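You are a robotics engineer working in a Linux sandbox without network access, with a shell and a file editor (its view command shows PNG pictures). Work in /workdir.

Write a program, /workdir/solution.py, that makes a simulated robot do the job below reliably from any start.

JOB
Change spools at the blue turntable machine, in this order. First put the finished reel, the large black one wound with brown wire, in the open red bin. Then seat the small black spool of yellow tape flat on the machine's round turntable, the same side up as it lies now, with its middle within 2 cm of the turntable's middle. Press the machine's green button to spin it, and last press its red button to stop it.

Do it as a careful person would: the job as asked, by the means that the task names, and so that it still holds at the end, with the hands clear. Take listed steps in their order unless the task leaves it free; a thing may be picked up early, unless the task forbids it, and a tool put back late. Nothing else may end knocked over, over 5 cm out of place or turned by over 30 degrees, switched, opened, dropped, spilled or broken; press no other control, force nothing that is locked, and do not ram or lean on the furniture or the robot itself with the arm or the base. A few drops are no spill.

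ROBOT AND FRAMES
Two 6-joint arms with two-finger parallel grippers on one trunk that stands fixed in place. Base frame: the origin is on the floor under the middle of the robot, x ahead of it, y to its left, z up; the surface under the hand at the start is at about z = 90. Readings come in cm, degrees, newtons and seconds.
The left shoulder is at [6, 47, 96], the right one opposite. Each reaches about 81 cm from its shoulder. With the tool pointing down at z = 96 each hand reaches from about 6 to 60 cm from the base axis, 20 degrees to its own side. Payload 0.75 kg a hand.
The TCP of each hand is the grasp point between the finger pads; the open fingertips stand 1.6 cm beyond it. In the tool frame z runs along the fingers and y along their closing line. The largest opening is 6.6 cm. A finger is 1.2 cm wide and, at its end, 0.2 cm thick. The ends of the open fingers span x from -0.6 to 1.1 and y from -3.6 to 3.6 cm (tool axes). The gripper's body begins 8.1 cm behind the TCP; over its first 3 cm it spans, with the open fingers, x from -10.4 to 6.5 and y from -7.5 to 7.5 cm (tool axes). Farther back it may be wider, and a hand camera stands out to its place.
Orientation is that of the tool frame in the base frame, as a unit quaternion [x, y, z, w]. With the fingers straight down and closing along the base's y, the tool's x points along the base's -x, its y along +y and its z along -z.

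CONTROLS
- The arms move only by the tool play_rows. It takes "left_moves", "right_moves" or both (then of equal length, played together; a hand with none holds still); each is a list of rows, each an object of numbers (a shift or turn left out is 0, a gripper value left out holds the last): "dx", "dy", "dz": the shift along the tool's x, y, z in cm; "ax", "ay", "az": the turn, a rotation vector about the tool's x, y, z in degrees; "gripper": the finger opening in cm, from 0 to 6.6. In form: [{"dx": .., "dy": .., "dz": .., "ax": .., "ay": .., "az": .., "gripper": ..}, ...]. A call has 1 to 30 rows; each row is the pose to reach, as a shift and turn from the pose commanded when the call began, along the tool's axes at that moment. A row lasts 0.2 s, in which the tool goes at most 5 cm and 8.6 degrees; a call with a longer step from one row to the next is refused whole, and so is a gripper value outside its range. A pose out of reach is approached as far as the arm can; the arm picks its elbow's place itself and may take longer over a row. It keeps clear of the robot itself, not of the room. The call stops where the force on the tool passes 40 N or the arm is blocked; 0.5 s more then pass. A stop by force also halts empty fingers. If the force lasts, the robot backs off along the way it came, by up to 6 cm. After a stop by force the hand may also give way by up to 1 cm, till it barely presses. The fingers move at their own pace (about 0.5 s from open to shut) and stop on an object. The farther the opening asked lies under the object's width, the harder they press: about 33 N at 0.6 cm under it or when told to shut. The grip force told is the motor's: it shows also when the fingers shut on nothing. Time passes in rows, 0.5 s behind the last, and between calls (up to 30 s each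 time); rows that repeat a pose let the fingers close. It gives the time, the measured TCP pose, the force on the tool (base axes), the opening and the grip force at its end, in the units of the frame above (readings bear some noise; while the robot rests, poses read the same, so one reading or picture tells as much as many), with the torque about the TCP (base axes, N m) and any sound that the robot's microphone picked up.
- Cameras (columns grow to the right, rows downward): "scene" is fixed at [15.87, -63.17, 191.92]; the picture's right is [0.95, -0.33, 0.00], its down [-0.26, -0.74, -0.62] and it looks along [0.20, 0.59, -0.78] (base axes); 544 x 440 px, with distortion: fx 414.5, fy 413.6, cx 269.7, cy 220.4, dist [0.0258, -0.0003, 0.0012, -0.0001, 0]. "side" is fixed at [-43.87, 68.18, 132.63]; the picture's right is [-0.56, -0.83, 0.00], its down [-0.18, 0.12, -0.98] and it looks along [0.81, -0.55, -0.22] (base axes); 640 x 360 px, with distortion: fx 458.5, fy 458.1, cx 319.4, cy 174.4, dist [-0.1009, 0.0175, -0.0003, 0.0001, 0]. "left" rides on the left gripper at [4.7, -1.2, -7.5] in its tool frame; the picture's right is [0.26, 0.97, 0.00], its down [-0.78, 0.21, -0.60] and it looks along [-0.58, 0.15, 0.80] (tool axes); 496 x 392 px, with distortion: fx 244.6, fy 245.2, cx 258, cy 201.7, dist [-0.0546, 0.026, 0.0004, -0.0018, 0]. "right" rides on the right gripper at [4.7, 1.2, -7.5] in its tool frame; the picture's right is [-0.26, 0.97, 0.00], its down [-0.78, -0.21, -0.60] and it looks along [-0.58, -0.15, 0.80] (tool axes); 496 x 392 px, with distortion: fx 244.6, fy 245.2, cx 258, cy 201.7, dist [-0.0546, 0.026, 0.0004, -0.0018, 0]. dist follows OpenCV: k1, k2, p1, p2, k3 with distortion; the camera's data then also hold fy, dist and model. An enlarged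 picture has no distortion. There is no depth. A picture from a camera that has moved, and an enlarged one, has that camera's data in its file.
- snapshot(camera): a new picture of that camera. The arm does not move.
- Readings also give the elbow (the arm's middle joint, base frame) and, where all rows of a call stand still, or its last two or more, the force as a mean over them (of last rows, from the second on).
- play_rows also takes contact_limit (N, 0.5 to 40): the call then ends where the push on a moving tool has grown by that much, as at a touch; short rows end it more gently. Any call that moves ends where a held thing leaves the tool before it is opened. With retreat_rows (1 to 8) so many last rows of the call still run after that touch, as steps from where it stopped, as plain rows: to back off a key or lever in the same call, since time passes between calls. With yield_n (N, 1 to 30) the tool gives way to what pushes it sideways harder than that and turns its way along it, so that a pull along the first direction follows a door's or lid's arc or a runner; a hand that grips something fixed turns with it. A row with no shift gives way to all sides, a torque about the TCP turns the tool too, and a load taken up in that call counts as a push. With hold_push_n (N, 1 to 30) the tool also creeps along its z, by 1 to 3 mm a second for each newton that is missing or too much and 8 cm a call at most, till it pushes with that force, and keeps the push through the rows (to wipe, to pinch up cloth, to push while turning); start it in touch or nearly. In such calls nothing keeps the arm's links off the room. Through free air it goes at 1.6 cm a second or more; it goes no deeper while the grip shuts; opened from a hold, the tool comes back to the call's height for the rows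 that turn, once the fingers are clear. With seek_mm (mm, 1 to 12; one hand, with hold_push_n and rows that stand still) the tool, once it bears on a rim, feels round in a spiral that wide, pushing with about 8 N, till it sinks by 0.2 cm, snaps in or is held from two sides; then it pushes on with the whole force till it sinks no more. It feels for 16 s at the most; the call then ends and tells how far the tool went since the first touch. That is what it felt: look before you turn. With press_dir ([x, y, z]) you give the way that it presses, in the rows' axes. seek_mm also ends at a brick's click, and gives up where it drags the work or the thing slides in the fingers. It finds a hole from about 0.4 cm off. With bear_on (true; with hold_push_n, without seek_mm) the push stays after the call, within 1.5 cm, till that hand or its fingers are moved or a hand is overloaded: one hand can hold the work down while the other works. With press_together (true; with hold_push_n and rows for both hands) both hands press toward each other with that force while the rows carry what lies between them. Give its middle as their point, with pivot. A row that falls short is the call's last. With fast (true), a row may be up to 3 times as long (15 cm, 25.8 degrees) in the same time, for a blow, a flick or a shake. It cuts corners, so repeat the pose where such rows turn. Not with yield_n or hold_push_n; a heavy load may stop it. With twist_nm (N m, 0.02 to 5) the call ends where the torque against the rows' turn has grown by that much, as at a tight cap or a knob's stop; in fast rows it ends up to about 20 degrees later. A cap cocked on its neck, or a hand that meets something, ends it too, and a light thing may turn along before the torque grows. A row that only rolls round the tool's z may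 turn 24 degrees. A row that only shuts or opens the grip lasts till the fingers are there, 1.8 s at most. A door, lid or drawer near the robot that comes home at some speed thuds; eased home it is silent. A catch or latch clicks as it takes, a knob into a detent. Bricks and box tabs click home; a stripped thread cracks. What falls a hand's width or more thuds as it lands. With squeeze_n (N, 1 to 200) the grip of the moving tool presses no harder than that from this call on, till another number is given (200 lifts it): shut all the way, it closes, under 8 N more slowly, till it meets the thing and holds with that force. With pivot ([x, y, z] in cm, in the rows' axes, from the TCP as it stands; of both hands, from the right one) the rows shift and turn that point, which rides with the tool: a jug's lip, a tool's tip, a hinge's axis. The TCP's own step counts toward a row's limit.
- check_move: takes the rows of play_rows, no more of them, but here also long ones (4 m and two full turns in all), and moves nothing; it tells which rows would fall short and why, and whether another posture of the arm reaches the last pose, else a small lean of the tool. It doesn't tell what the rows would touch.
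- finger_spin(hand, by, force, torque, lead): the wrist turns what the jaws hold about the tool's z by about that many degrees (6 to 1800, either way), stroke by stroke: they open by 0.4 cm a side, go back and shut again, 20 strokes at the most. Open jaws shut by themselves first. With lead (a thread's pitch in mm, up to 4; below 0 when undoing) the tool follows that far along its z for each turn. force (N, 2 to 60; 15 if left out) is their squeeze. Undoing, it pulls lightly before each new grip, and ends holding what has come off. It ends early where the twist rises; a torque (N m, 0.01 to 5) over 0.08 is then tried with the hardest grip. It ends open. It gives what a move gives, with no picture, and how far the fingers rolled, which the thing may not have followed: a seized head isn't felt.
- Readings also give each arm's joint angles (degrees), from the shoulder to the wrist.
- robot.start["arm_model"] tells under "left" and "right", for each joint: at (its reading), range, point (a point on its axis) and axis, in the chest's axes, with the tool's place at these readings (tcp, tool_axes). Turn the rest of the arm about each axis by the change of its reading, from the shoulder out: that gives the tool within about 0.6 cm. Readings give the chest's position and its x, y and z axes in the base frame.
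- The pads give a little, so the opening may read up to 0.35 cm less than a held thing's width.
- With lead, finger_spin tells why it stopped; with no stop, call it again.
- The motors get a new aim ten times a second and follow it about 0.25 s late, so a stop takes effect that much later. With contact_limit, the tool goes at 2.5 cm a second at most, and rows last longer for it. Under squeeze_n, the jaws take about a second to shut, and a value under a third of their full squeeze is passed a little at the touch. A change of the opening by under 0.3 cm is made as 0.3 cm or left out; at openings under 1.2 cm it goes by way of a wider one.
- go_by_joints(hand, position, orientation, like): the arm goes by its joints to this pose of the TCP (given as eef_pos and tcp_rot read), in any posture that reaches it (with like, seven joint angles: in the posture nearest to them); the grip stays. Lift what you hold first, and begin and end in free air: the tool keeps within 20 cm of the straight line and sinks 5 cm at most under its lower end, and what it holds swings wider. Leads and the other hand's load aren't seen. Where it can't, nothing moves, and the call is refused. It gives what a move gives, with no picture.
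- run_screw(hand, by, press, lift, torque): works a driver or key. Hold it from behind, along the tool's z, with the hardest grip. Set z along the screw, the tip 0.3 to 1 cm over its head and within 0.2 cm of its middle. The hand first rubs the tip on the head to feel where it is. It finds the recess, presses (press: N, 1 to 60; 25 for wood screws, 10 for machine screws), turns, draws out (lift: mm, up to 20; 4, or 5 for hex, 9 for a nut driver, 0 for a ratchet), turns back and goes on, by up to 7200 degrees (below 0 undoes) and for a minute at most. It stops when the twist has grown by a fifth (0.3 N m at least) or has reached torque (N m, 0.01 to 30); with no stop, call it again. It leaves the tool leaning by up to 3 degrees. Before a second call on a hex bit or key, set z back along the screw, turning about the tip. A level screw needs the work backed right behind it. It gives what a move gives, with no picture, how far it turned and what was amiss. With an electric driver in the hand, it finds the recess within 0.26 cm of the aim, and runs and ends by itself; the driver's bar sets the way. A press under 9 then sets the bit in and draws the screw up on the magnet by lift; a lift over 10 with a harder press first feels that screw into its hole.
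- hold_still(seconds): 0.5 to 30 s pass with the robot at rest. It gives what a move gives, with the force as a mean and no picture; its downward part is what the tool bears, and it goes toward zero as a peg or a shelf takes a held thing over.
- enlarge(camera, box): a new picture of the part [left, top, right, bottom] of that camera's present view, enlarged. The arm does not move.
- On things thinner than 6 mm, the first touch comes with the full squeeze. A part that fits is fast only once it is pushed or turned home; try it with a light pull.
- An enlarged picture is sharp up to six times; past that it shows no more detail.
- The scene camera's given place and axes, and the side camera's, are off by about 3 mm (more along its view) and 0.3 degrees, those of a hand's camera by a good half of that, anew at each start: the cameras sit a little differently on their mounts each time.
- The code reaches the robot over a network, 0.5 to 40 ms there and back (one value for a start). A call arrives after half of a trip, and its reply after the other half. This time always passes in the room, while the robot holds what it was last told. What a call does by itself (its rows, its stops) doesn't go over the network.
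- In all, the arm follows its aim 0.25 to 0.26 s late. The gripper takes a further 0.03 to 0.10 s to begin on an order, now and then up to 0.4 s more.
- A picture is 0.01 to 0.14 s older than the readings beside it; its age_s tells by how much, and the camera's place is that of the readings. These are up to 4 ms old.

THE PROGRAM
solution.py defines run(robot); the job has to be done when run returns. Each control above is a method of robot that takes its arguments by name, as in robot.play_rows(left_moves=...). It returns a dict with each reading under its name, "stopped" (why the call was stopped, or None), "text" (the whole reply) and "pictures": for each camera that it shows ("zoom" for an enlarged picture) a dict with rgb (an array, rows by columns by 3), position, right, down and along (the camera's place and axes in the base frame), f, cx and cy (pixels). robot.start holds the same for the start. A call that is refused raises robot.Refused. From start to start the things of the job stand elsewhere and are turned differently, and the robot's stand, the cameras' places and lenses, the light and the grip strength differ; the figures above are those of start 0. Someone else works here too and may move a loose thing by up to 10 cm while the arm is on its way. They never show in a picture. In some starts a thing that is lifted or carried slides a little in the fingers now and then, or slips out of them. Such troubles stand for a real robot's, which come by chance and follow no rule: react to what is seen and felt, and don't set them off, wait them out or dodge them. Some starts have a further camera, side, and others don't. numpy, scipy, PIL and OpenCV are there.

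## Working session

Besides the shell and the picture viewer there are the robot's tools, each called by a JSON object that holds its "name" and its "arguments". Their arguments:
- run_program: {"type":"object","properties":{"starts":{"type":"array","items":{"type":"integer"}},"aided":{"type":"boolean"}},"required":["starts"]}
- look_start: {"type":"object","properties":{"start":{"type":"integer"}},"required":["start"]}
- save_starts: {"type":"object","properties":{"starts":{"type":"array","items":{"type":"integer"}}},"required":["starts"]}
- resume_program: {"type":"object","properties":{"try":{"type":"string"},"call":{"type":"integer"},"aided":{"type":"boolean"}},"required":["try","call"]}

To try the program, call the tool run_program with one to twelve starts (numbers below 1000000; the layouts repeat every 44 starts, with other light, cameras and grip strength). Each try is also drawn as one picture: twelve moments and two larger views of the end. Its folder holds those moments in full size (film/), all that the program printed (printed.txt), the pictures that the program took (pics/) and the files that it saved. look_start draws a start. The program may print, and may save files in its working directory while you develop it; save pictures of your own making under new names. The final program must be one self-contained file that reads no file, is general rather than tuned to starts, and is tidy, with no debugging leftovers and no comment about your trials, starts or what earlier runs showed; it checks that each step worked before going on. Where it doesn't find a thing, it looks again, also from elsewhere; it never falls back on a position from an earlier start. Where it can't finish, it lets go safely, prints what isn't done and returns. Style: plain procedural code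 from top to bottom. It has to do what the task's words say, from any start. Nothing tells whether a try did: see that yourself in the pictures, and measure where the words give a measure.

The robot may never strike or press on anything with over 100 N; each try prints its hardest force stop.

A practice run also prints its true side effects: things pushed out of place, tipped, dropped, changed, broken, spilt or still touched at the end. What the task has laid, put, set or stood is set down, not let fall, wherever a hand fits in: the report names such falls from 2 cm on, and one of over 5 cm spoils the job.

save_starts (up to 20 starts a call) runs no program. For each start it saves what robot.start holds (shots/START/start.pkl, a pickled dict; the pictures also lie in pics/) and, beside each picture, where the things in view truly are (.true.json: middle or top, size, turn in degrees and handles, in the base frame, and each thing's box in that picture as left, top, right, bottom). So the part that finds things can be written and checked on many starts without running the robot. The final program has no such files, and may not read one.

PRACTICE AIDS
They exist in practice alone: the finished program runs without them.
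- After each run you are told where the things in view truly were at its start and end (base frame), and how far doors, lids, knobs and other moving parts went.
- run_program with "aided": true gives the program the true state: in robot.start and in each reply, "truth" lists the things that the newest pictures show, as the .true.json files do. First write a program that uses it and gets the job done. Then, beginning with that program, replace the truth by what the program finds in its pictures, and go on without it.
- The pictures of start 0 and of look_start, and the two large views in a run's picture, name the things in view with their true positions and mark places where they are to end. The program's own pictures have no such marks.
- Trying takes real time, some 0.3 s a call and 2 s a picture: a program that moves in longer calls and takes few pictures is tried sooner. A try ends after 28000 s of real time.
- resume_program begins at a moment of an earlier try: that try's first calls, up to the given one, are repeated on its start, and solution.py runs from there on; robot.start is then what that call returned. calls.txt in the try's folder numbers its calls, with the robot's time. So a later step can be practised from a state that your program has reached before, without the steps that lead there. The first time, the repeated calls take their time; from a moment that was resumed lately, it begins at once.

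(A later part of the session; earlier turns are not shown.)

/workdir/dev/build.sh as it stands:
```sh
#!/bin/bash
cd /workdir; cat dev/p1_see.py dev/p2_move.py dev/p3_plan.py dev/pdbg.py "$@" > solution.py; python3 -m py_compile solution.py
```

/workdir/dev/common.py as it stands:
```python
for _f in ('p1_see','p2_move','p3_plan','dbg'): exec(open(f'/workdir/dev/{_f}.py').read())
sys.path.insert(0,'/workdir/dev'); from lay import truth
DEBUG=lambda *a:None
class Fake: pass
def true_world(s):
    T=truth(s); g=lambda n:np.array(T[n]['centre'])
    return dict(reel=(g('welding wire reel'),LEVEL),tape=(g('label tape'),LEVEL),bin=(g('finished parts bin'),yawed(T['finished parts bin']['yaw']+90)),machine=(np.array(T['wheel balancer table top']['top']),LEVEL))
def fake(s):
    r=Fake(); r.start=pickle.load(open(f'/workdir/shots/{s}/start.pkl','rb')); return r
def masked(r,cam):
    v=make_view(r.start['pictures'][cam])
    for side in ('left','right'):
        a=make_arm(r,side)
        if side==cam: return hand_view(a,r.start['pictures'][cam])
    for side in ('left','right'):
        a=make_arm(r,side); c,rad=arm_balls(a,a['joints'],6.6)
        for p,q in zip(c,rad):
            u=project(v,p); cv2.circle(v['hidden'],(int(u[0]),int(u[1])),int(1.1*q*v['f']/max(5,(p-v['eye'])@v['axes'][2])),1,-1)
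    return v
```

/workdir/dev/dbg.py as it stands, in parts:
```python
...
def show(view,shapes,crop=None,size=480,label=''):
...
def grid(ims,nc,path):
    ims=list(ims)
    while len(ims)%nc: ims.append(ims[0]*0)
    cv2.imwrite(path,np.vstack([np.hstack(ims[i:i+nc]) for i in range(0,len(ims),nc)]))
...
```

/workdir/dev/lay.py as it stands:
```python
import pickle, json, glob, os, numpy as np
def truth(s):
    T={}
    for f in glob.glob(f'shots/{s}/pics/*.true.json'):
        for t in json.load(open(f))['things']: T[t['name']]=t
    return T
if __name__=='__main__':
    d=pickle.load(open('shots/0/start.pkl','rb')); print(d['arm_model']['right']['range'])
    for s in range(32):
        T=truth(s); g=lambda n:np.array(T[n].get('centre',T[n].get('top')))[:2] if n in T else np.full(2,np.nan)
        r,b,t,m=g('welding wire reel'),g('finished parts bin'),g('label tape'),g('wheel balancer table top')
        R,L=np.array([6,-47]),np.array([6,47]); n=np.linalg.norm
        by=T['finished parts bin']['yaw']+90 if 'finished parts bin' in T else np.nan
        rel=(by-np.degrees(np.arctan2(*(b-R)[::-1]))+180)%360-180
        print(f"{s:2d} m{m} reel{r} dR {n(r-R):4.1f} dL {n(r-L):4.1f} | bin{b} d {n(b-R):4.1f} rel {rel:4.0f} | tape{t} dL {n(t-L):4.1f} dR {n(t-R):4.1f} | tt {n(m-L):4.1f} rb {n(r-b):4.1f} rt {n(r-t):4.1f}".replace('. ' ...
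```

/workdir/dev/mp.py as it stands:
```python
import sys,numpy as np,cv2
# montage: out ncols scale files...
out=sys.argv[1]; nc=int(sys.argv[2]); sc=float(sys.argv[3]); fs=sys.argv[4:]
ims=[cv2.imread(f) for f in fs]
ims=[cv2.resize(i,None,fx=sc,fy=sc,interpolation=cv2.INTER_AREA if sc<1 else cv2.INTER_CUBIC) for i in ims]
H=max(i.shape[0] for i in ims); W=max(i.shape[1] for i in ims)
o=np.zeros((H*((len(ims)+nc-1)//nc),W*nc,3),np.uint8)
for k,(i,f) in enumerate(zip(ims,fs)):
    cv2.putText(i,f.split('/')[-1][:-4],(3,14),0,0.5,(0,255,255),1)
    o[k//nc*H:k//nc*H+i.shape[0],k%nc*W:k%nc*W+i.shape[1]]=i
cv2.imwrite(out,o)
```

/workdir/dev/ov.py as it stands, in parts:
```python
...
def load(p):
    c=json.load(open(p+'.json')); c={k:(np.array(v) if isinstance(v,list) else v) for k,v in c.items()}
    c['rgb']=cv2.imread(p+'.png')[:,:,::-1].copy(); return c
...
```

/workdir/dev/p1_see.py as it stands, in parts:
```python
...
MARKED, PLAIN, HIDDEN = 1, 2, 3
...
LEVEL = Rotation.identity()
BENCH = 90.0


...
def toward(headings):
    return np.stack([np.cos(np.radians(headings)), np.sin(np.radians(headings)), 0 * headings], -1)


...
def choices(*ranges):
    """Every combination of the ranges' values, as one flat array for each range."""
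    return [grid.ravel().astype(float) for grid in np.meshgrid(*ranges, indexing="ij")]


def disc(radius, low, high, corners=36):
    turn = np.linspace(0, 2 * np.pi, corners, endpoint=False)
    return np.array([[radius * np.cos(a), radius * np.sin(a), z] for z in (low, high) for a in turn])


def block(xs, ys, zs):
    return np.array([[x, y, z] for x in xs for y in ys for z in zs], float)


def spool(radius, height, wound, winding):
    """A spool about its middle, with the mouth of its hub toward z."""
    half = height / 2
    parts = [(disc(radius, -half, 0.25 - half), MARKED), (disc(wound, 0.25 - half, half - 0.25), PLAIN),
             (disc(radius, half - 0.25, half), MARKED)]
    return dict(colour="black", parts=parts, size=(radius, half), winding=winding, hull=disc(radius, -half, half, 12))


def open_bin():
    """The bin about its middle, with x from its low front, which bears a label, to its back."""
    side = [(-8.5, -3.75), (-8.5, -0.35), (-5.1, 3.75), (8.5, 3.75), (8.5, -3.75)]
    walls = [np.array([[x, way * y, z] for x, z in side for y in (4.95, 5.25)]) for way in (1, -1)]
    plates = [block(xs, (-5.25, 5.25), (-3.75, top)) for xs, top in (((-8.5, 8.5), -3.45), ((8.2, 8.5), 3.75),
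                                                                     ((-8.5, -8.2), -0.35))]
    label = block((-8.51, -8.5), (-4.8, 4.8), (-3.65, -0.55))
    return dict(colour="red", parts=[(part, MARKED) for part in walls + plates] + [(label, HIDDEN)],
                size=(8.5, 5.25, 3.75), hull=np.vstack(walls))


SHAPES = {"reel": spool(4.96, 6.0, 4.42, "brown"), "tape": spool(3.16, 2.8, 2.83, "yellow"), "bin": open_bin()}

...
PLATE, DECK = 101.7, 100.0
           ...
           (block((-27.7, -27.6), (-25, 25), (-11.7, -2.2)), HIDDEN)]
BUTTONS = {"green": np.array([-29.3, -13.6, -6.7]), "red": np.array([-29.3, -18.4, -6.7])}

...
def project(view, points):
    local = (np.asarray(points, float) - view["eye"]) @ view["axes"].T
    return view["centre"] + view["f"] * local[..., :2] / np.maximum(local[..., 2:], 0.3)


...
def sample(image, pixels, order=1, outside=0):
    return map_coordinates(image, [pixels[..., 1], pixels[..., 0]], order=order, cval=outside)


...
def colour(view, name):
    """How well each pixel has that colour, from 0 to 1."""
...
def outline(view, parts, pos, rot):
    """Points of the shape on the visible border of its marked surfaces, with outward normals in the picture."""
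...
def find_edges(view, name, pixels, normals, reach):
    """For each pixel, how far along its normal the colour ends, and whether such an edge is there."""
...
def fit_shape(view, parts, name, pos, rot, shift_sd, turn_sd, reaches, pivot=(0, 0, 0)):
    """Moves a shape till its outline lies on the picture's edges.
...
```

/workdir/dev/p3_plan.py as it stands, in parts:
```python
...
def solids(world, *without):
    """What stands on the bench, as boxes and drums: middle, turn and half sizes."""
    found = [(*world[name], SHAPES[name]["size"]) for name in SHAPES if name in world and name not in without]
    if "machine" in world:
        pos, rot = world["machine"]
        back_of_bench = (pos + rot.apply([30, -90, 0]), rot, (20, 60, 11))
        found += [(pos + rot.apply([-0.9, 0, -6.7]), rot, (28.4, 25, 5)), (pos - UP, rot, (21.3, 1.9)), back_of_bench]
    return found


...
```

```bash
cd /workdir; python3 dev/mp.py v/s0.png 2 1.3 start0/pics/000_scene.png start0/pics/000_side.png start0/pics/000_left.png start0/pics/000_right.png; python3 dev/lay.py; cat shots/0/pics/*scene*.true.json | head -c 3000
```

```text
[[-175.0, 175.0], [-104.0, 70.0], [0.0, 0.0], [2.0, 178.0], [-175.0, 175.0], [-105.0, 126.0], [-175.0, 175.0]]
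 0 m[60 35.] reel[ 38.9 -23.1] dR 40.7 dL 77.4 | bin[ 55.1 -42 ] d 49.4 rel  -26 | tape[37.6 -4.4] dL 60.3 dR 53.0 | tt 55.3 rb 24.9 rt 18.7
 1 m[60 40.] reel[ 42.8 -13.9] dR 49.5 dL 71.2 | bin[ 49  -32.7] d 45.3 rel   61 | tape[38.2  7.7] dL 50.8 dR 63.5 | tt 54.5 rb 19.8 rt 22.1
 2 m[60 35.] reel[54.4 -8 ] dR 62.2 dL 73.3 | bin[ 59.4 -26.1] d 57.3 rel   90 | tape[41.7  2.5] dL 57.1 dR 61.0 | tt 55.3 rb 18.8 rt 16.5
 3 m[65 50.] reel[54.5  0.8] dR 68.1 dL 67.0 | bin[ 41  -20.8] d 43.7 rel  -56 | tape[49.7 17.3] dL 52.8 dR 77.7 | tt 59.1 rb 25.5 rt 17.2
 4 m[75 40.] reel[51.7 -8.6] dR 59.7 dL 72.0 | bin[ 60.9 -32.4] d 56.8 rel  101 | tape[54.6  5.9] dL 63.6 dR 71.8 | tt 69.4 rb 25.5 rt 14.8
 5 m[65 30.] reel[ 56.3 -33.1] dR 52.2 dL 94.6 | bin[ 35.4 -41.7] d 29.9 rel   72 | tape[ 48.9 -15.9] dL 76.1 dR 53.0 | tt 61.4 rb 22.6 rt 18.7
 6 m[70 35.] reel[51.8 -5.9] dR 61.5 dL 70.0 | bin[ 42.6 -34.1] d 38.8 rel  -31 | tape[38.9 -3.2] dL 60.0 dR 54.8 | tt 65.1 rb 29.7 rt 13.2
 7 m[60 35.] reel[ 46.7 -22 ] dR 47.8 dL 80.1 | bin[ 45.9 -39.5] d 40.6 rel   10 | tape[47.8 -4.9] dL 66.6 dR 59.3 | tt 55.3 rb 17.5 rt 17.1
 8 m[60 35.] reel[ 39.4 -11.3] dR 48.9 dL 67.2 | bin[ 40.6 -45.7] d 34.6 rel  123 | tape[44.3  4.7] dL 57.1 dR 64.3 | tt 55.3 rb 34.4 rt 16.7
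 9 m[60 45.] reel[39.2 -6.8] dR 52.1 dL 63.2 | bin[ 60.6 -29.4] d 57.4 rel  133 | tape[51.1  7.3] dL 60.1 dR 70.6 | tt 54.0 rb 31.1 rt 18.5
10 m[60 35.] reel[ 30.5 -15.3] dR 40.1 dL 66.9 | bin[ 39.5 -31.2] d 37.0 rel  -17 | tape[28  -2.8] dL 54.4 dR 49.4 | tt 55.3 rb 18.3 rt 12.7
11 m[60 45.] reel[ 50.4 -13.9] dR 55.4 dL 75.4 | bin[ 32.6 -32.3] d 30.4 rel -171 | tape[44.5  6.3] dL 56.0 dR 65.8 | tt 54.0 rb 25.6 rt 21.0
12 m[60 35.] reel[ 34.9 -13.9] dR 43.9 dL 67.4 | bin[ 38.2 -42.7] d 32.5 rel  -89 | tape[31.9 -1 ] dL 54.5 dR 52.8 | tt 55.3 rb 29.0 rt 13.2
13 m[60 45.] reel[39.6 -5.1] dR 53.7 dL 62.0 | bin[ 59.7 -22.1] d 59.2 rel   -7 | tape[48.1 13.4] dL 53.9 dR 73.6 | tt 54.0 rb 26.3 rt 20.4
14 m[70 35.] reel[ 57.9 -12.4] dR 62.4 dL 78.9 | bin[ 57.7 -32.6] d 53.7 rel  141 | tape[42.4 -1.8] dL 60.9 dR 58.0 | tt 65.1 rb 20.2 rt 18.8
15 m[60 45.] reel[32.4 -5.3] dR 49.4 dL 58.6 | bin[ 56  -32.2] d 52.1 rel -114 | tape[35.6  7.3] dL 49.5 dR 61.8 | tt 54.0 rb 35.8 rt 13.0
16 m[60 35.] reel[ 42.8 -10 ] dR 52.2 dL 67.8 | bin[ 39.2 -32.2] d 36.3 rel -133 | tape[46.2  4.5] dL 58.5 dR 65.3 | tt 55.3 rb 22.5 rt 14.9
17 m[65 30.] reel[ 35.1 -13 ] dR 44.8 dL 66.7 | bin[ 54.9 -39.2] d 49.5 rel  -49 | tape[48.6 -6.1] dL 68.1 dR 59.1 | tt 61.4 rb 32.8 rt 15.2
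18 m[60 45.] reel[39.8 -9.2] dR 50.7 dL 65.6 | bin[ 46.4 -29.9] d 43.9 rel   60 | tape[39.5 15.2] dL 46.2 dR 70.6 | tt 54.0 rb 21.7 rt 24.4
19 m[60 40.] reel[ 29.9 -11.8] dR 42.5 dL 63.5 | bin[ 37.6 -37.8] d 32.9 rel  174 | tape[34.4  8.8] dL 47.6 dR 62.6 | tt 54.5 rb 27.1 rt 21.1
20 m[60 40.] reel[38.4 -8 ] dR 50.7 dL 63.8 | bin[ 43.1 -38.4] d 38.1 rel   -9 | tape[36.2  7.2] dL 50.0 dR 62.0 | tt 54.5 rb 30.8 rt 15.4
21 m[60 35.] reel[ 50.6 -26.2] dR 49.2 dL 85.7 | bin[ 42.1 -50.7] d 36.3 rel    5 | tape[32.4  2.9] dL 51.4 dR 56.5 | tt 55.3 rb 25.9 rt 34.3
22 m[65 40.] reel[59.1 -8.9] dR 65.4 dL 77.1 | bin[ 47.6 -23.8] d 47.6 rel   -9 | tape[44.1  3.5] dL 57.8 dR 63.3 | tt 59.4 rb 18.8 rt 19.5
23 m[60 40.] reel[52.1 -8.2] dR 60.3 dL 71.9 | bin[ 39.6 -25.9] d 39.7 rel  -40 | tape[40.3  5.2] dL 54.1 dR 62.5 | tt 54.5 rb 21.7 rt 17.9
24 m[60 35.] reel[ 34.2 -15.9] dR 42.0 dL 68.9 | bin[ 43.9 -43.4] d 38.1 rel  -45 | tape[40.5 -1.1] dL 59.2 dR 57.4 | tt 55.3 rb 29.2 rt 16.1
25 m[60 50.] reel[46.9  8 ] dR 68.5 dL 56.5 | bin[ 49.9 -21.4] d 50.8 rel -111 | tape[30.2  5.3] dL 48.2 dR 57.6 | tt 54.1 rb 29.6 rt 16.9
26 m[70 35.] reel[ 49.2 -25 ] dR 48.5 dL 84.0 | bin[ 61.2 -44.8] d 55.2 rel  -90 | tape[66.3 -7.9] dL 81.5 dR 71.9 | tt 65.1 rb 23.2 rt 24.2
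27 m[60 35.] reel[41.2 -9.4] dR 51.5 dL 66.5 | bin[ 33  -34.8] d 29.6 rel -104 | tape[28.4  2.2] dL 50.1 dR 54.1 | tt 55.3 rb 26.7 rt 17.3
28 m[60 25.] reel[ 36  -26.8] dR 36.2 dL 79.7 | bin[ 41.3 -53 ] d 35.8 rel  140 | tape[39.4 -7.8] dL 64.2 dR 51.5 | tt 58.3 rb 26.7 rt 19.3
29 m[65 50.] reel[49.9  9.5] dR 71.6 dL 57.7 | bin[ 66.8 -25.6] d 64.5 rel -107 | tape[69.7 14.3] dL 71.6 dR 88.4 | tt 59.1 rb 39.0 rt 20.4
30 m[60 35.] reel[34.3 -4.7] dR 50.9 dL 58.9 | bin[ 36.4 -37.7] d 31.8 rel  122 | tape[45.2 -4.2] dL 64.5 dR 58.0 | tt 55.3 rb 33.1 rt 10.9
31 m[60 35.] reel[ 39.4 -11.9] dR 48.5 dL 67.7 | bin[ 42.4 -32.4] d 39.2 rel  143 | tape[46.6  3.4] dL 59.6 dR 64.7 | tt 55.3 rb 20.7 rt 16.9
{"time_s": 0.0, "things": [{"name": "welding wire reel", "centre": [38.9, -23.1, 93.0], "size": [10.0, 9.8, 6.0], "yaw": -127.0, "tilt": 0, "foot_top_z": [90.0, 96.0], "box": [282, 297, 323, 342]}, {"name": "finished parts bin", "centre": [55.1, -42.0, 93.7], "size": [10.5, 17.0, 7.5], "yaw": -110.0, "tilt": 0, "foot_top_z": [90.0, 97.5], "box": [355, 342, 444, 400]}, {"name": "label tape", "centre": [37.6, -4.4, 91.4], "size": [6.4, 6.2, 2.8], "yaw": -126.0, "tilt": 0, "foot_top_z": [90.0, 92.8], "box": [262, 254, 284, 279]}, {"name": "wheel balancer table top", "top": [60.0, 35.0, 101.7], "size": [41.4, 41.4], "yaw": -90.0}, {"name": "wheel balancer start button", "centre": [31.2, 21.4, 95.0], "handles": [[30.7, 21.4, 95.0]], "moves": "slides", "axis": [1.0, 0.0, 0.0], "now": -0.0, "shut_open": [0.0, 0.4], "box": [224, 195, 229, 203]}, {"name": "wheel balancer stop button", "centre": [31.2, 16.6, 95.0], "handles": [[30.7, 16.6, 95.0]], "moves": "slides", "axis": [1.0, 0.0, 0.0], "now": -0.0, "shut_open": [0.0, 0.4], "box": [228, 206, 233, 214]}, {"name": "wheel balancer table", "centre":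 [60.0, 35.0, 101.1], "moves": "turns", "axis": [0.0, 0.0, 1.0], "pivot": [60.0, 35.0, 101.0], "now": 0.0, "shut_open": [0.0, 360.0], "box": [233, 95, 364, 185]}, {"name": "aero bench drawer", "centre": [43.3, -30.0, 77.3], "handles": [[23.2, -30.0, 79.2]], "moves": "slides", "axis": [-1.0, 0.0, 0.0], "now": 0.0, "shut_open": [0.0, 35.1], "box": [242, 348, 273, 421]}]}
```

View /workdir/v/s0.png

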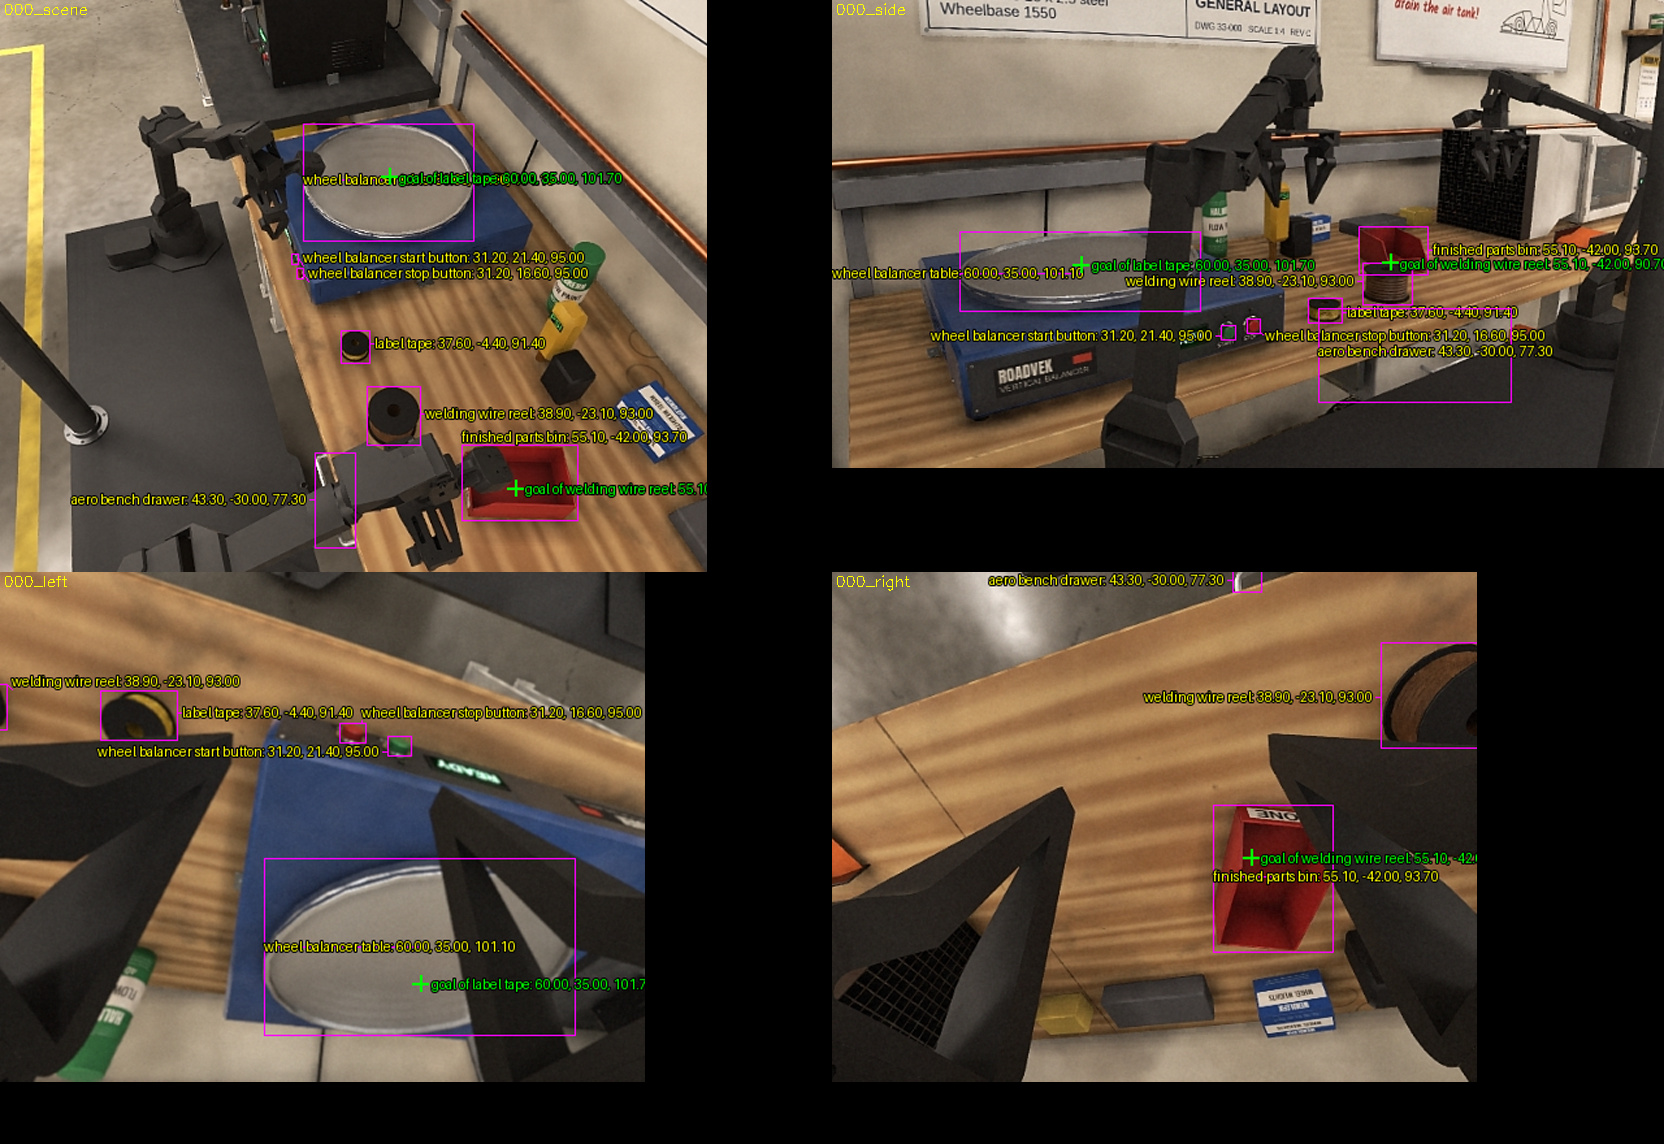

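```bash
cd /workdir; cat > /tmp/vis.py <<'E'
import json,glob,pickle,numpy as np
for s in range(32):
    d=pickle.load(open(f'shots/{s}/start.pkl','rb')); p=d['pictures']['scene']; H,W=p['rgb'].shape[:2]
    T={t['name']:t for t in json.load(open(glob.glob(f'shots/{s}/pics/*scene*.true.json')[0]))['things']}
    out=[]
    for n in ('welding wire reel','finished parts bin','label tape','wheel balancer table','wheel balancer start button'):
        if n not in T: out.append(n[-6:]+':NO')
        else:
            b=T[n]['box']
            if b[0]<=1 or b[1]<=1 or b[2]>=W-2 or b[3]>=H-2: out.append(n[-6:]+':edge')
    print(s,np.round(p['position']),round(p['f']),(W,H),'side' in d['pictures'],out)
E
python3 /tmp/vis.py; python3 dev/mp.py v/scenes_a.png 4 0.8 $(for s in 1 2 3 4 5 6 7 8 9 10 11 12; do ls shots/$s/pics/*scene.png; done)
```

```text
0 [ 16. -63. 192.] 414 (544, 440) True []Traceback (most recent call last):
  File "/tmp/vis.py", line 9, in <module>
    b=T[n]['box']
      ~~~~^^^^^^^
KeyError: 'box'
```

View /workdir/v/scenes_a.png

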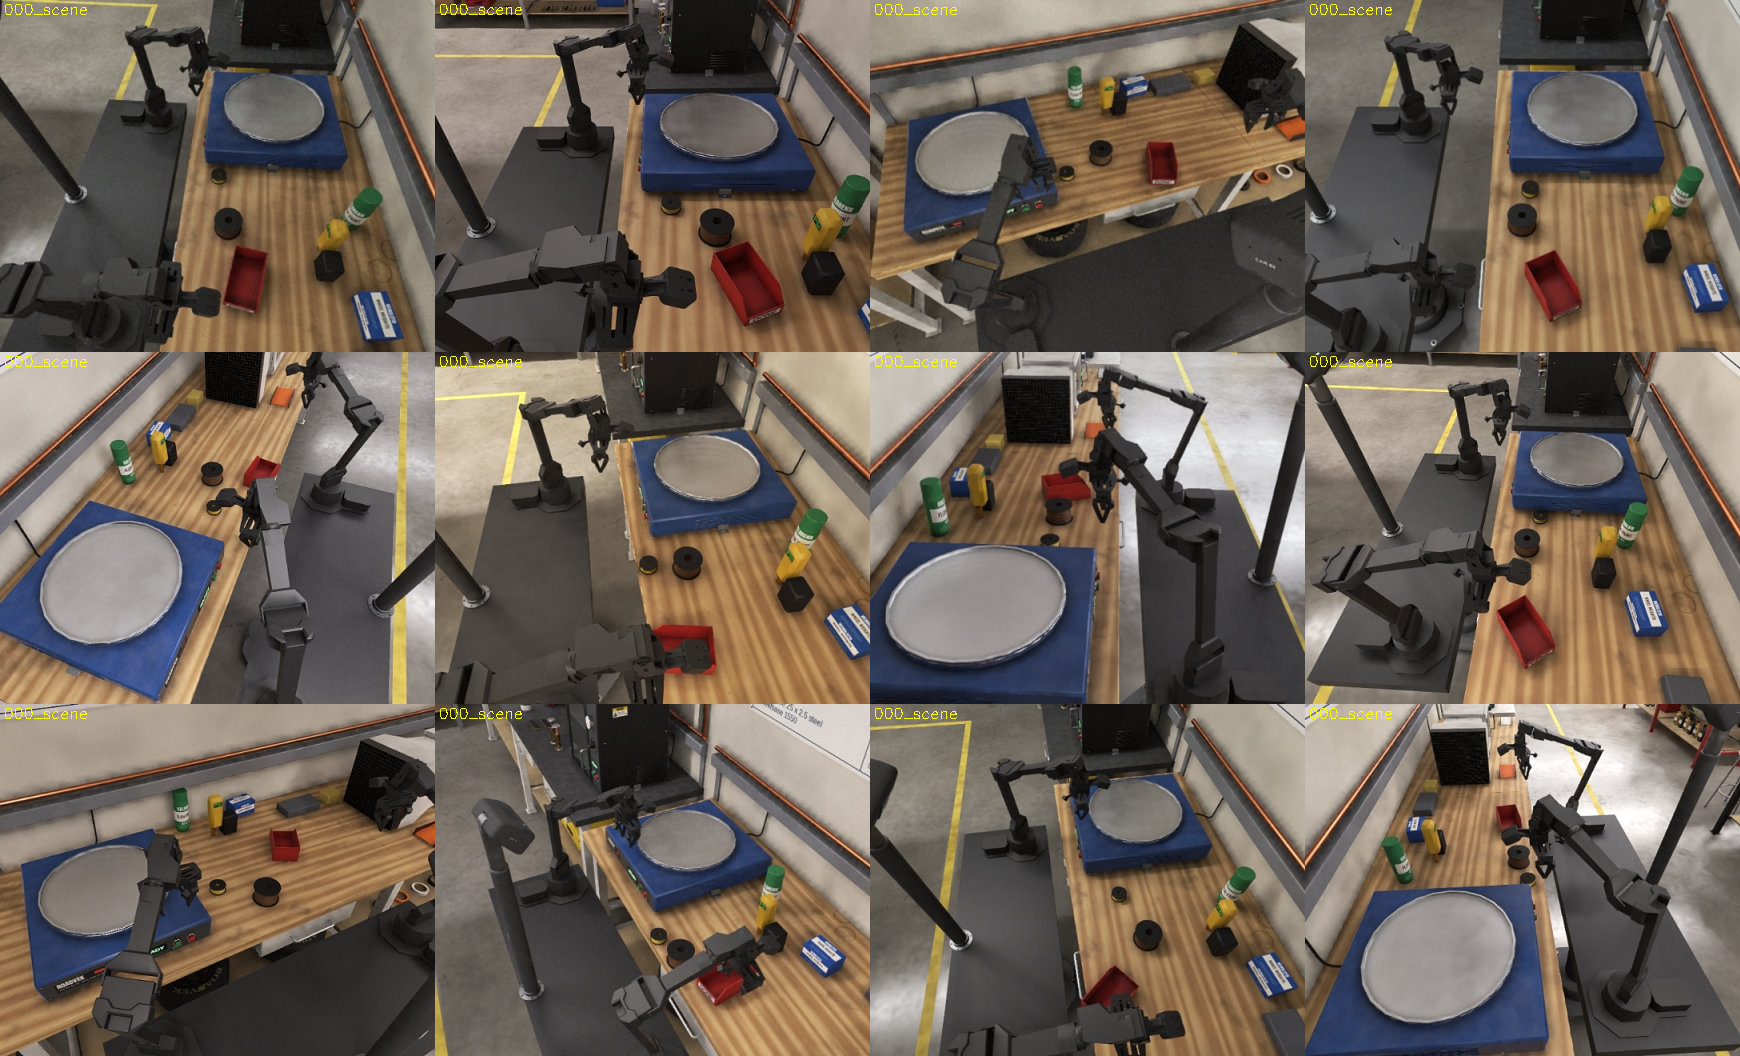

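```bash
cd /workdir; cp -r dev dev_old1 2>/dev/null; python3 - <<'E'
import re
s=open('dev/p1_see.py').read()
s=s.replace('''    return dict(colour="black", parts=parts, size=(radius, half), winding=winding, hull=disc(radius, -half, half, 12))''',
'''    return dict(colour="black", winding=winding, parts=parts, size=(radius, half), hull=disc(radius, -half, half, 12),
                rings=SOLID)''')
s=s.replace('''size=(8.5, 5.25, 3.75), hull=np.vstack(walls))''','''size=(8.5, 5.25, 3.75), hull=np.vstack(walls), rings=SOLID)''')
s=s.replace('''BENCH = 90.0
''','''BENCH, DECK, PLATE = 90.0, 100.0, 101.7
# Rings in a picture, as shares of an outline's size, and how much the shape's colour counts on each.
SOLID, HOLLOW = ((0.4, 0.3), (0.8, 0.7), (1.25, -1.0)), ((0.5, -0.3), (0.92, -0.7), (1.12, 1.0))
''')
a=s.index('SHAPES = {'); b=s.index('BUTTONS =')
s=s[:a]+'''def turntable_machine():
    """The machine about the middle of its turntable's plate, with its buttons toward -x."""
    parts = [(block((-27.5, 27.5), (-25, 25), (-10.7, DECK - PLATE)), MARKED), (disc(21.3, -0.6, 0.6), PLAIN),
             (block((-27.7, -27.6), (-25, 25), (-11.7, -2.2)), HIDDEN)]
    return dict(colour="blue", parts=parts, hull=disc(21.3, 0, 0, 24), rings=HOLLOW)


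SHAPES = {"reel": spool(4.96, 6.0, 4.42, "brown"), "tape": spool(3.16, 2.8, 2.83, "yellow"), "bin": open_bin(),
          "machine": turntable_machine()}
'''+s[b:]
s+='''

def likeness(view, shape, places, rot):
    """For each place, how well the picture has the shape's colours within its outline and not around it."""
    tint = np.maximum(colour(view, shape["colour"]), 0.8 * colour(view, shape.get("winding", shape["colour"])))
    middles = project(view, places)[:, None]
    corners = project(view, places[:, None] + rot.apply(shape["hull"])) - middles
    rim = np.take_along_axis(corners, np.argmax(corners @ toward(np.arange(0, 360, 22.5))[:, :2].T, 1)[..., None], 1)
    rim = np.concatenate([rim, (rim + np.roll(rim, 1, 1)) / 2], 1)
    score = 0
    for scale, weight in shape["rings"]:
        pixels = middles + scale * rim
        seen = sample(view["hidden"], pixels, 0, 1) == 0
        score += weight * ((sample(tint, pixels, 0) - 0.5) * seen).sum(1) / np.maximum(seen.sum(1), 20)
    return score
'''
open('dev/p1_see.py','w').write(s)
s=open('dev/p3_plan.py').read()
s=s.replace('''for name in SHAPES if name in world and name not in without]''','''for name in ("reel", "tape", "bin")
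             if name in world and name not in without]''')
open('dev/p3_plan.py','w').write(s)
E
cat > dev/t_mach.py <<'E'
exec(open('/workdir/dev/common.py').read())
import time
ims=[];E=[]
for s in range(32):
    r=fake(s); v=masked(r,'scene'); W=true_world(s); t=time.time()
    x,y=choices(np.arange(40,95,1.5),np.arange(-70,71,1.5)); P=np.c_[x,y,0*x+PLATE]
    sc=likeness(v,SHAPES['machine'],P,LEVEL); b=np.argmax(sc)
    p,rot,sup=fit_shape(v,SHAPES['machine']['parts'],'blue',P[b],LEVEL,[2,2,0],[0,0,2],(10,6,3,3))
    print(s,'%.2f'%sc[b],P[b]-W['machine'][0],p-W['machine'][0],rot.as_rotvec(degrees=True)[2].round(1),'%.2f'%sup,'%.1fs'%(time.time()-t),v['eye'].round()); E.append(p-W['machine'][0])
    if s<12: ims.append(show(v,[(SHAPES['machine']['parts'],p,rot)],1.1,440,str(s)))
grid(ims,4,'/workdir/v/mach.png'); print(np.mean(E,0),np.std(E,0))
E
timeout 500 python3 dev/t_mach.py
```

```text
0 0.84 [-0.5  0.   0. ] [-0.41  0.57  0.  ] 0.0 0.95 0.1s [ 16. -63. 192.]
1 0.92 [-0.5  1.   0. ] [-0.97  1.03  0.  ] 0.8 0.93 0.1s [ 41. -59. 186.]
2 0.90 [1. 0. 0.] [0.22 0.08 0.  ] -0.1 0.99 0.1s [ 36. -73. 171.]
3 0.93 [0.5 0.  0. ] [-0.03  0.2   0.  ] -0.8 0.97 0.1s [-24.  33. 190.]
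4 0.91 [-0.5  1.   0. ] [-0.73  0.76  0.  ] 0.0 0.97 0.1s [ 51. -90. 211.]
5 1.00 [0.5 0.5 0. ] [0.   0.05 0.  ] 0.6 0.93 0.1s [ 18.  63. 187.]
6 0.88 [0.  1.5 0. ] [0.32 0.75 0.  ] -0.4 0.96 0.1s [ 29. -64. 181.]
7 0.93 [1. 0. 0.] [-0.25  0.1   0.  ] -0.1 0.89 0.1s [ 28. 122. 179.]
8 0.91 [-0.5  1.5  0. ] [-0.69  0.65  0.  ] 0.3 0.95 0.1s [ 41. -79. 178.]
9 0.93 [ 1. -1.  0.] [ 0.56 -0.23  0.  ] -0.7 0.94 0.1s [-29.  48. 181.]
10 0.93 [-2. -3.  0.] [-2.02 -2.33 -0.  ] -0.4 0.92 0.1s [ -27. -108.  225.]
11 0.90 [-0.5  0.5  0. ] [ 0.14 -0.24  0.  ] 0.3 0.88 0.1s [ 21. -55. 192.]
12 0.97 [-0.5  0.   0. ] [-0.49 -0.61 -0.  ] 0.1 0.87 0.1s [ 39.  82. 173.]
13 0.91 [1.  0.5 0. ] [ 0.13  0.   -0.  ] 0.0 0.91 0.1s [-27.  54. 177.]
14 1.00 [ 0.  -1.5  0. ] [ 0.78 -0.36  0.  ] -0.1 0.85 0.1s [ 53.  63. 191.]
15 0.97 [1.  0.5 0. ] [-0.12 -0.5   0.  ] 1.5 0.86 0.1s [-45.  48. 215.]
16 1.00 [1. 0. 0.] [ 0.26 -0.26  0.  ] -0.1 0.95 0.1s [ 30.  64. 188.]
17 0.90 [0.5 0.5 0. ] [-0.67  0.84  0.  ] -0.4 0.94 0.1s [  49. -109.  192.]
18 0.88 [1.  0.5 0. ] [-0.52  0.63  0.  ] -0.0 0.98 0.1s [ 29. -72. 172.]
19 0.91 [-0.5 -0.5  0. ] [-0.26 -0.18  0.  ] 0.4 0.96 0.1s [ 39. -64. 187.]
20 0.89 [-0.5 -0.5  0. ] [-0.12  0.79  0.  ] -0.2 0.87 0.1s [-26.  48. 180.]
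21 0.93 [-2.  -1.5  0. ] [-1.18 -0.89 -0.  ] 0.3 0.91 0.1s [ 21. -95. 212.]
22 1.00 [-1.  -0.5  0. ] [-0.17 -0.58  0.  ] -0.4 0.87 0.1s [ 45.  68. 192.]
23 0.94 [-0.5 -0.5  0. ] [-0.41  0.43  0.  ] 0.1 0.94 0.1s [ 27. -58. 187.]
24 0.94 [1. 0. 0.] [1.13 0.41 0.  ] -2.2 0.90 0.1s [-18.  55. 181.]
25 0.92 [ 1.  -1.5  0. ] [ 0.05 -1.12  0.  ] -0.2 0.96 0.1s [ 20. -66. 179.]
26 0.87 [1.5 1.5 0. ] [0.96 0.64 0.  ] -0.6 0.98 0.1s [ 29. -68. 188.]
27 0.95 [1. 0. 0.] [ 1.11 -0.15  0.  ] -1.7 0.90 0.1s [-19.  49. 180.]
28 0.97 [-0.5 -0.5  0. ] [-0.46  0.01 -0.  ] 0.4 0.88 0.1s [ 42.  70. 179.]
29 0.90 [-1.  -1.5  0. ] [-0.29 -1.08  0.  ] 0.5 0.90 0.1s [ 47. -84. 214.]
30 0.99 [1. 0. 0.] [ 1.16  0.68 -0.  ] -2.0 0.91 0.1s [-21.  50. 178.]
31 0.90 [-0.5  0.   0. ] [-0.73  0.54  0.  ] -0.9 0.92 0.1s [ 34. -71. 172.]
[-0.12  0.02  0.  ] [0.69 0.71 0.  ]
```

View /workdir/v/mach.png

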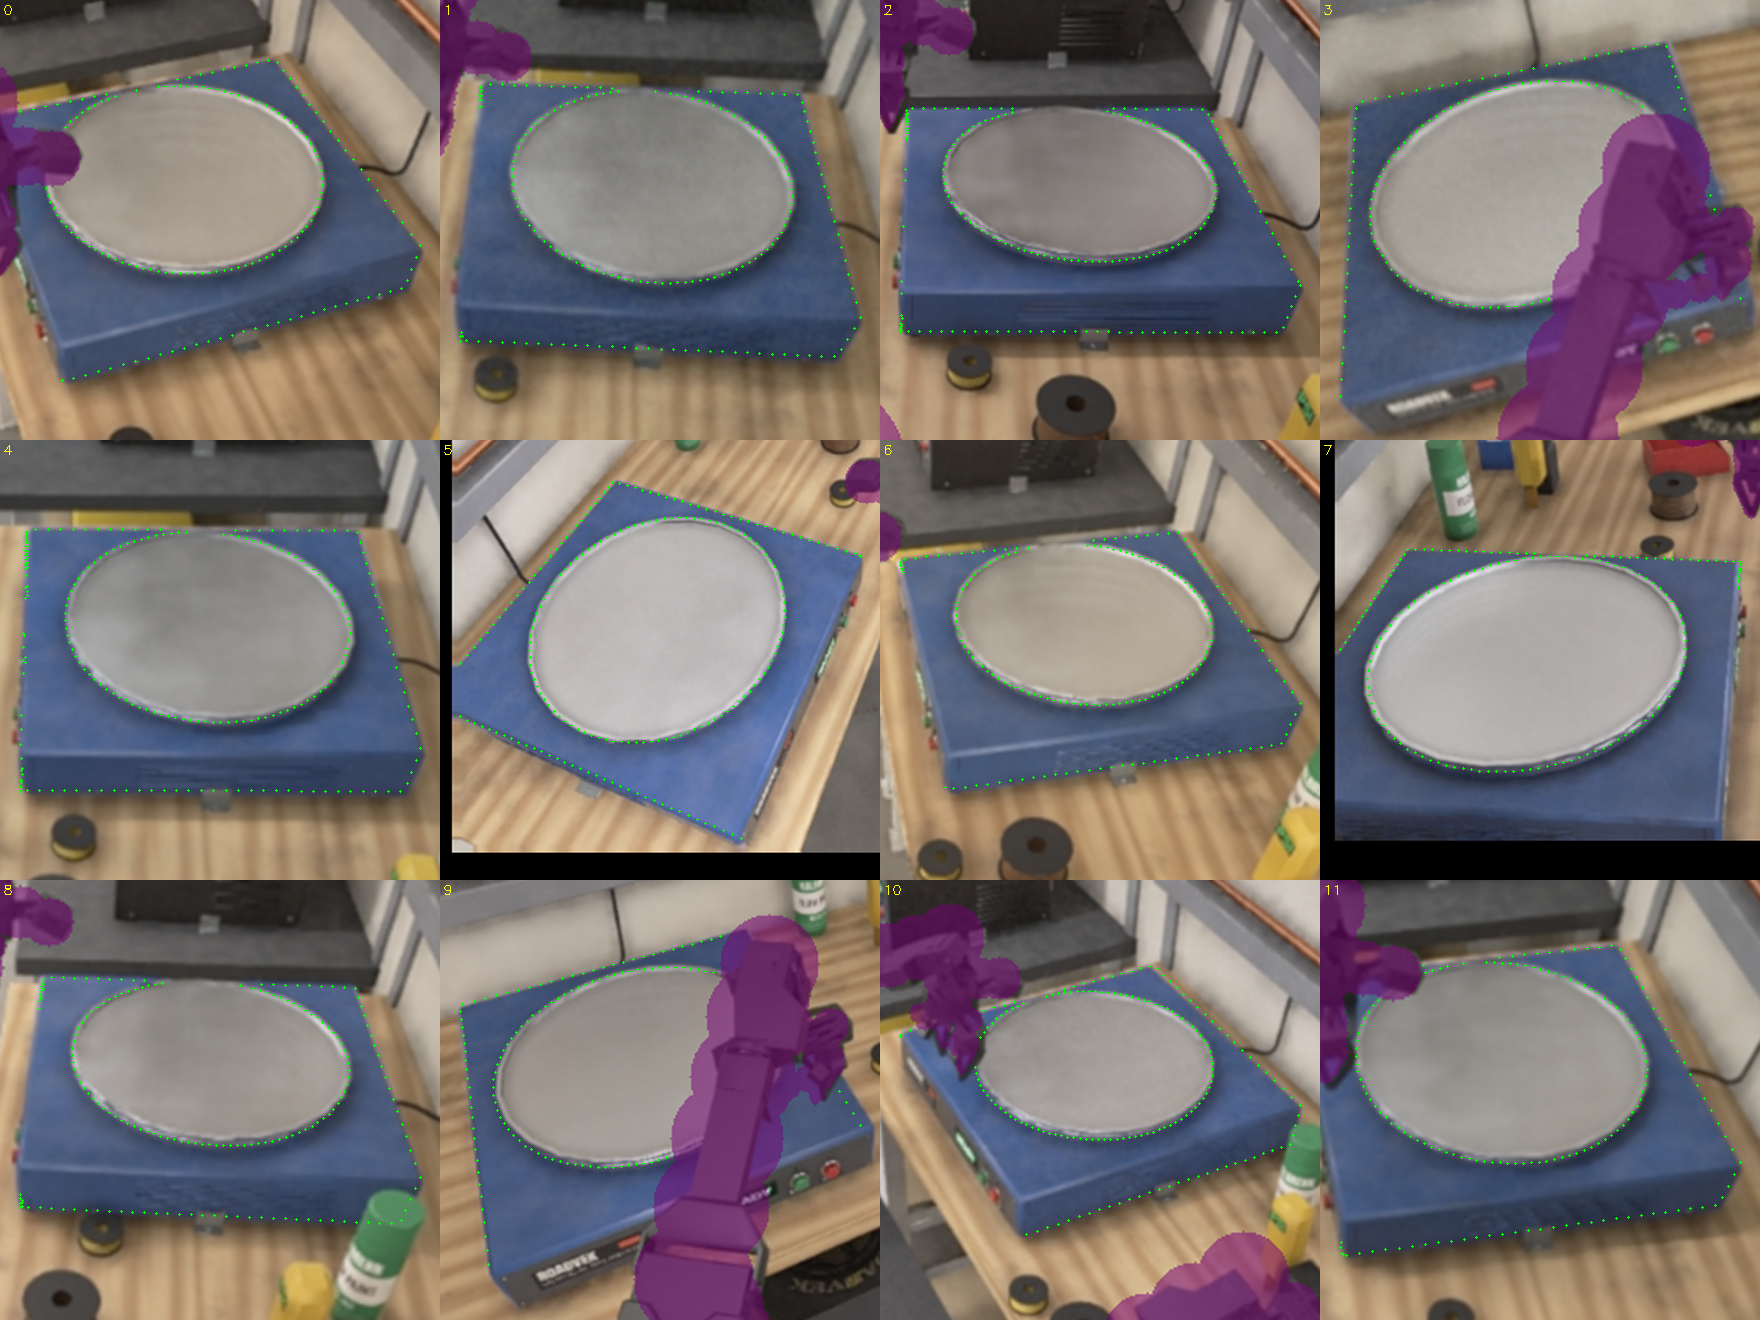

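```bash
cd /workdir; cat > dev/t_mach2.py <<'E'
exec(open('/workdir/dev/common.py').read())
from scipy.optimize import least_squares
def parts_of(q):
    x0,x1,y0,y1,zb,zt,R,lo,hi=q
    return [(block((x0,x1),(y0,y1),(zb,zt)),MARKED),(disc(R,lo,hi),PLAIN),(block((x0-.2,x0-.1),(y0,y1),(-11.7,-2.2)),HIDDEN)]
q=np.array([-27.5,27.5,-25,25,-10.7,-1.7,21.3,-.6,.6])
V=[(masked(fake(s),'scene'),true_world(s)['machine'][0]) for s in range(32)]
def remap(pts,q0,q):
    out=pts.copy(); pl=np.hypot(pts[:,0],pts[:,1])<23
    for k,(a,b) in enumerate(((0,1),(2,3),(4,5))): out[~pl,k]=q[a]+(pts[~pl,k]-q0[a])/(q0[b]-q0[a])*(q[b]-q[a])
    out[pl,:2]*=q[6]/q0[6]; out[pl,2]=q[7]+(pts[pl,2]-q0[7])/(q0[8]-q0[7])*(q[8]-q[7]); return out
for it in range(2):
    D=[]
    for v,m in V:
        p,rot,sup=fit_shape(v,parts_of(q),'blue',m,LEVEL,[2,2,.5],[.3,.3,.3],(10,6,3,3))
        pts,n=outline(v,parts_of(q),p,rot); px=project(v,p+rot.apply(pts)); o,f=find_edges(v,'blue',px,n,3)
        D.append((v,m,pts[f],n[f],(px+o[:,None]*n)[f]))
    q0=q.copy()
    def res(z):
        r=[]
        for k,(v,m,pts,n,e) in enumerate(D):
            c=z[9+6*k:15+6*k]; w=dict(v,eye=v['eye']+c[:3],axes=v['axes']@Rotation.from_rotvec(c[3:],degrees=True).as_matrix())
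            r+=[((project(w,m+remap(pts,q0,z[:9]))-e)*n).sum(1),c[:3]/.3,c[3:]/.3]
        return np.concatenate(r+[(z[:9]-q0)/1])
    S=least_squares(res,np.r_[q,np.zeros(192)],loss='soft_l1',max_nfev=8); q=S.x[:9]; print(q,np.std(S.fun),S.x[9:].reshape(-1,6).mean(0),S.x[9:].reshape(-1,6).std(0))
E
timeout 550 python3 dev/t_mach2.py
```

```text
[-27.72  27.62 -25.5   25.48 -10.62  -1.77  21.39  -0.23   0.8 ] 0.6899489164116146 [ 0.03  0.01 -0.02 -0.02  0.04  0.04] [0.07 0.15 0.12 0.17 0.14 0.13]
[-27.73  27.68 -25.6   25.79 -10.51  -1.83  21.37  -0.17   0.89] 0.7484542651232383 [ 0.04  0.01 -0.01 -0.02  0.05  0.05] [0.06 0.09 0.09 0.14 0.13 0.13]
```

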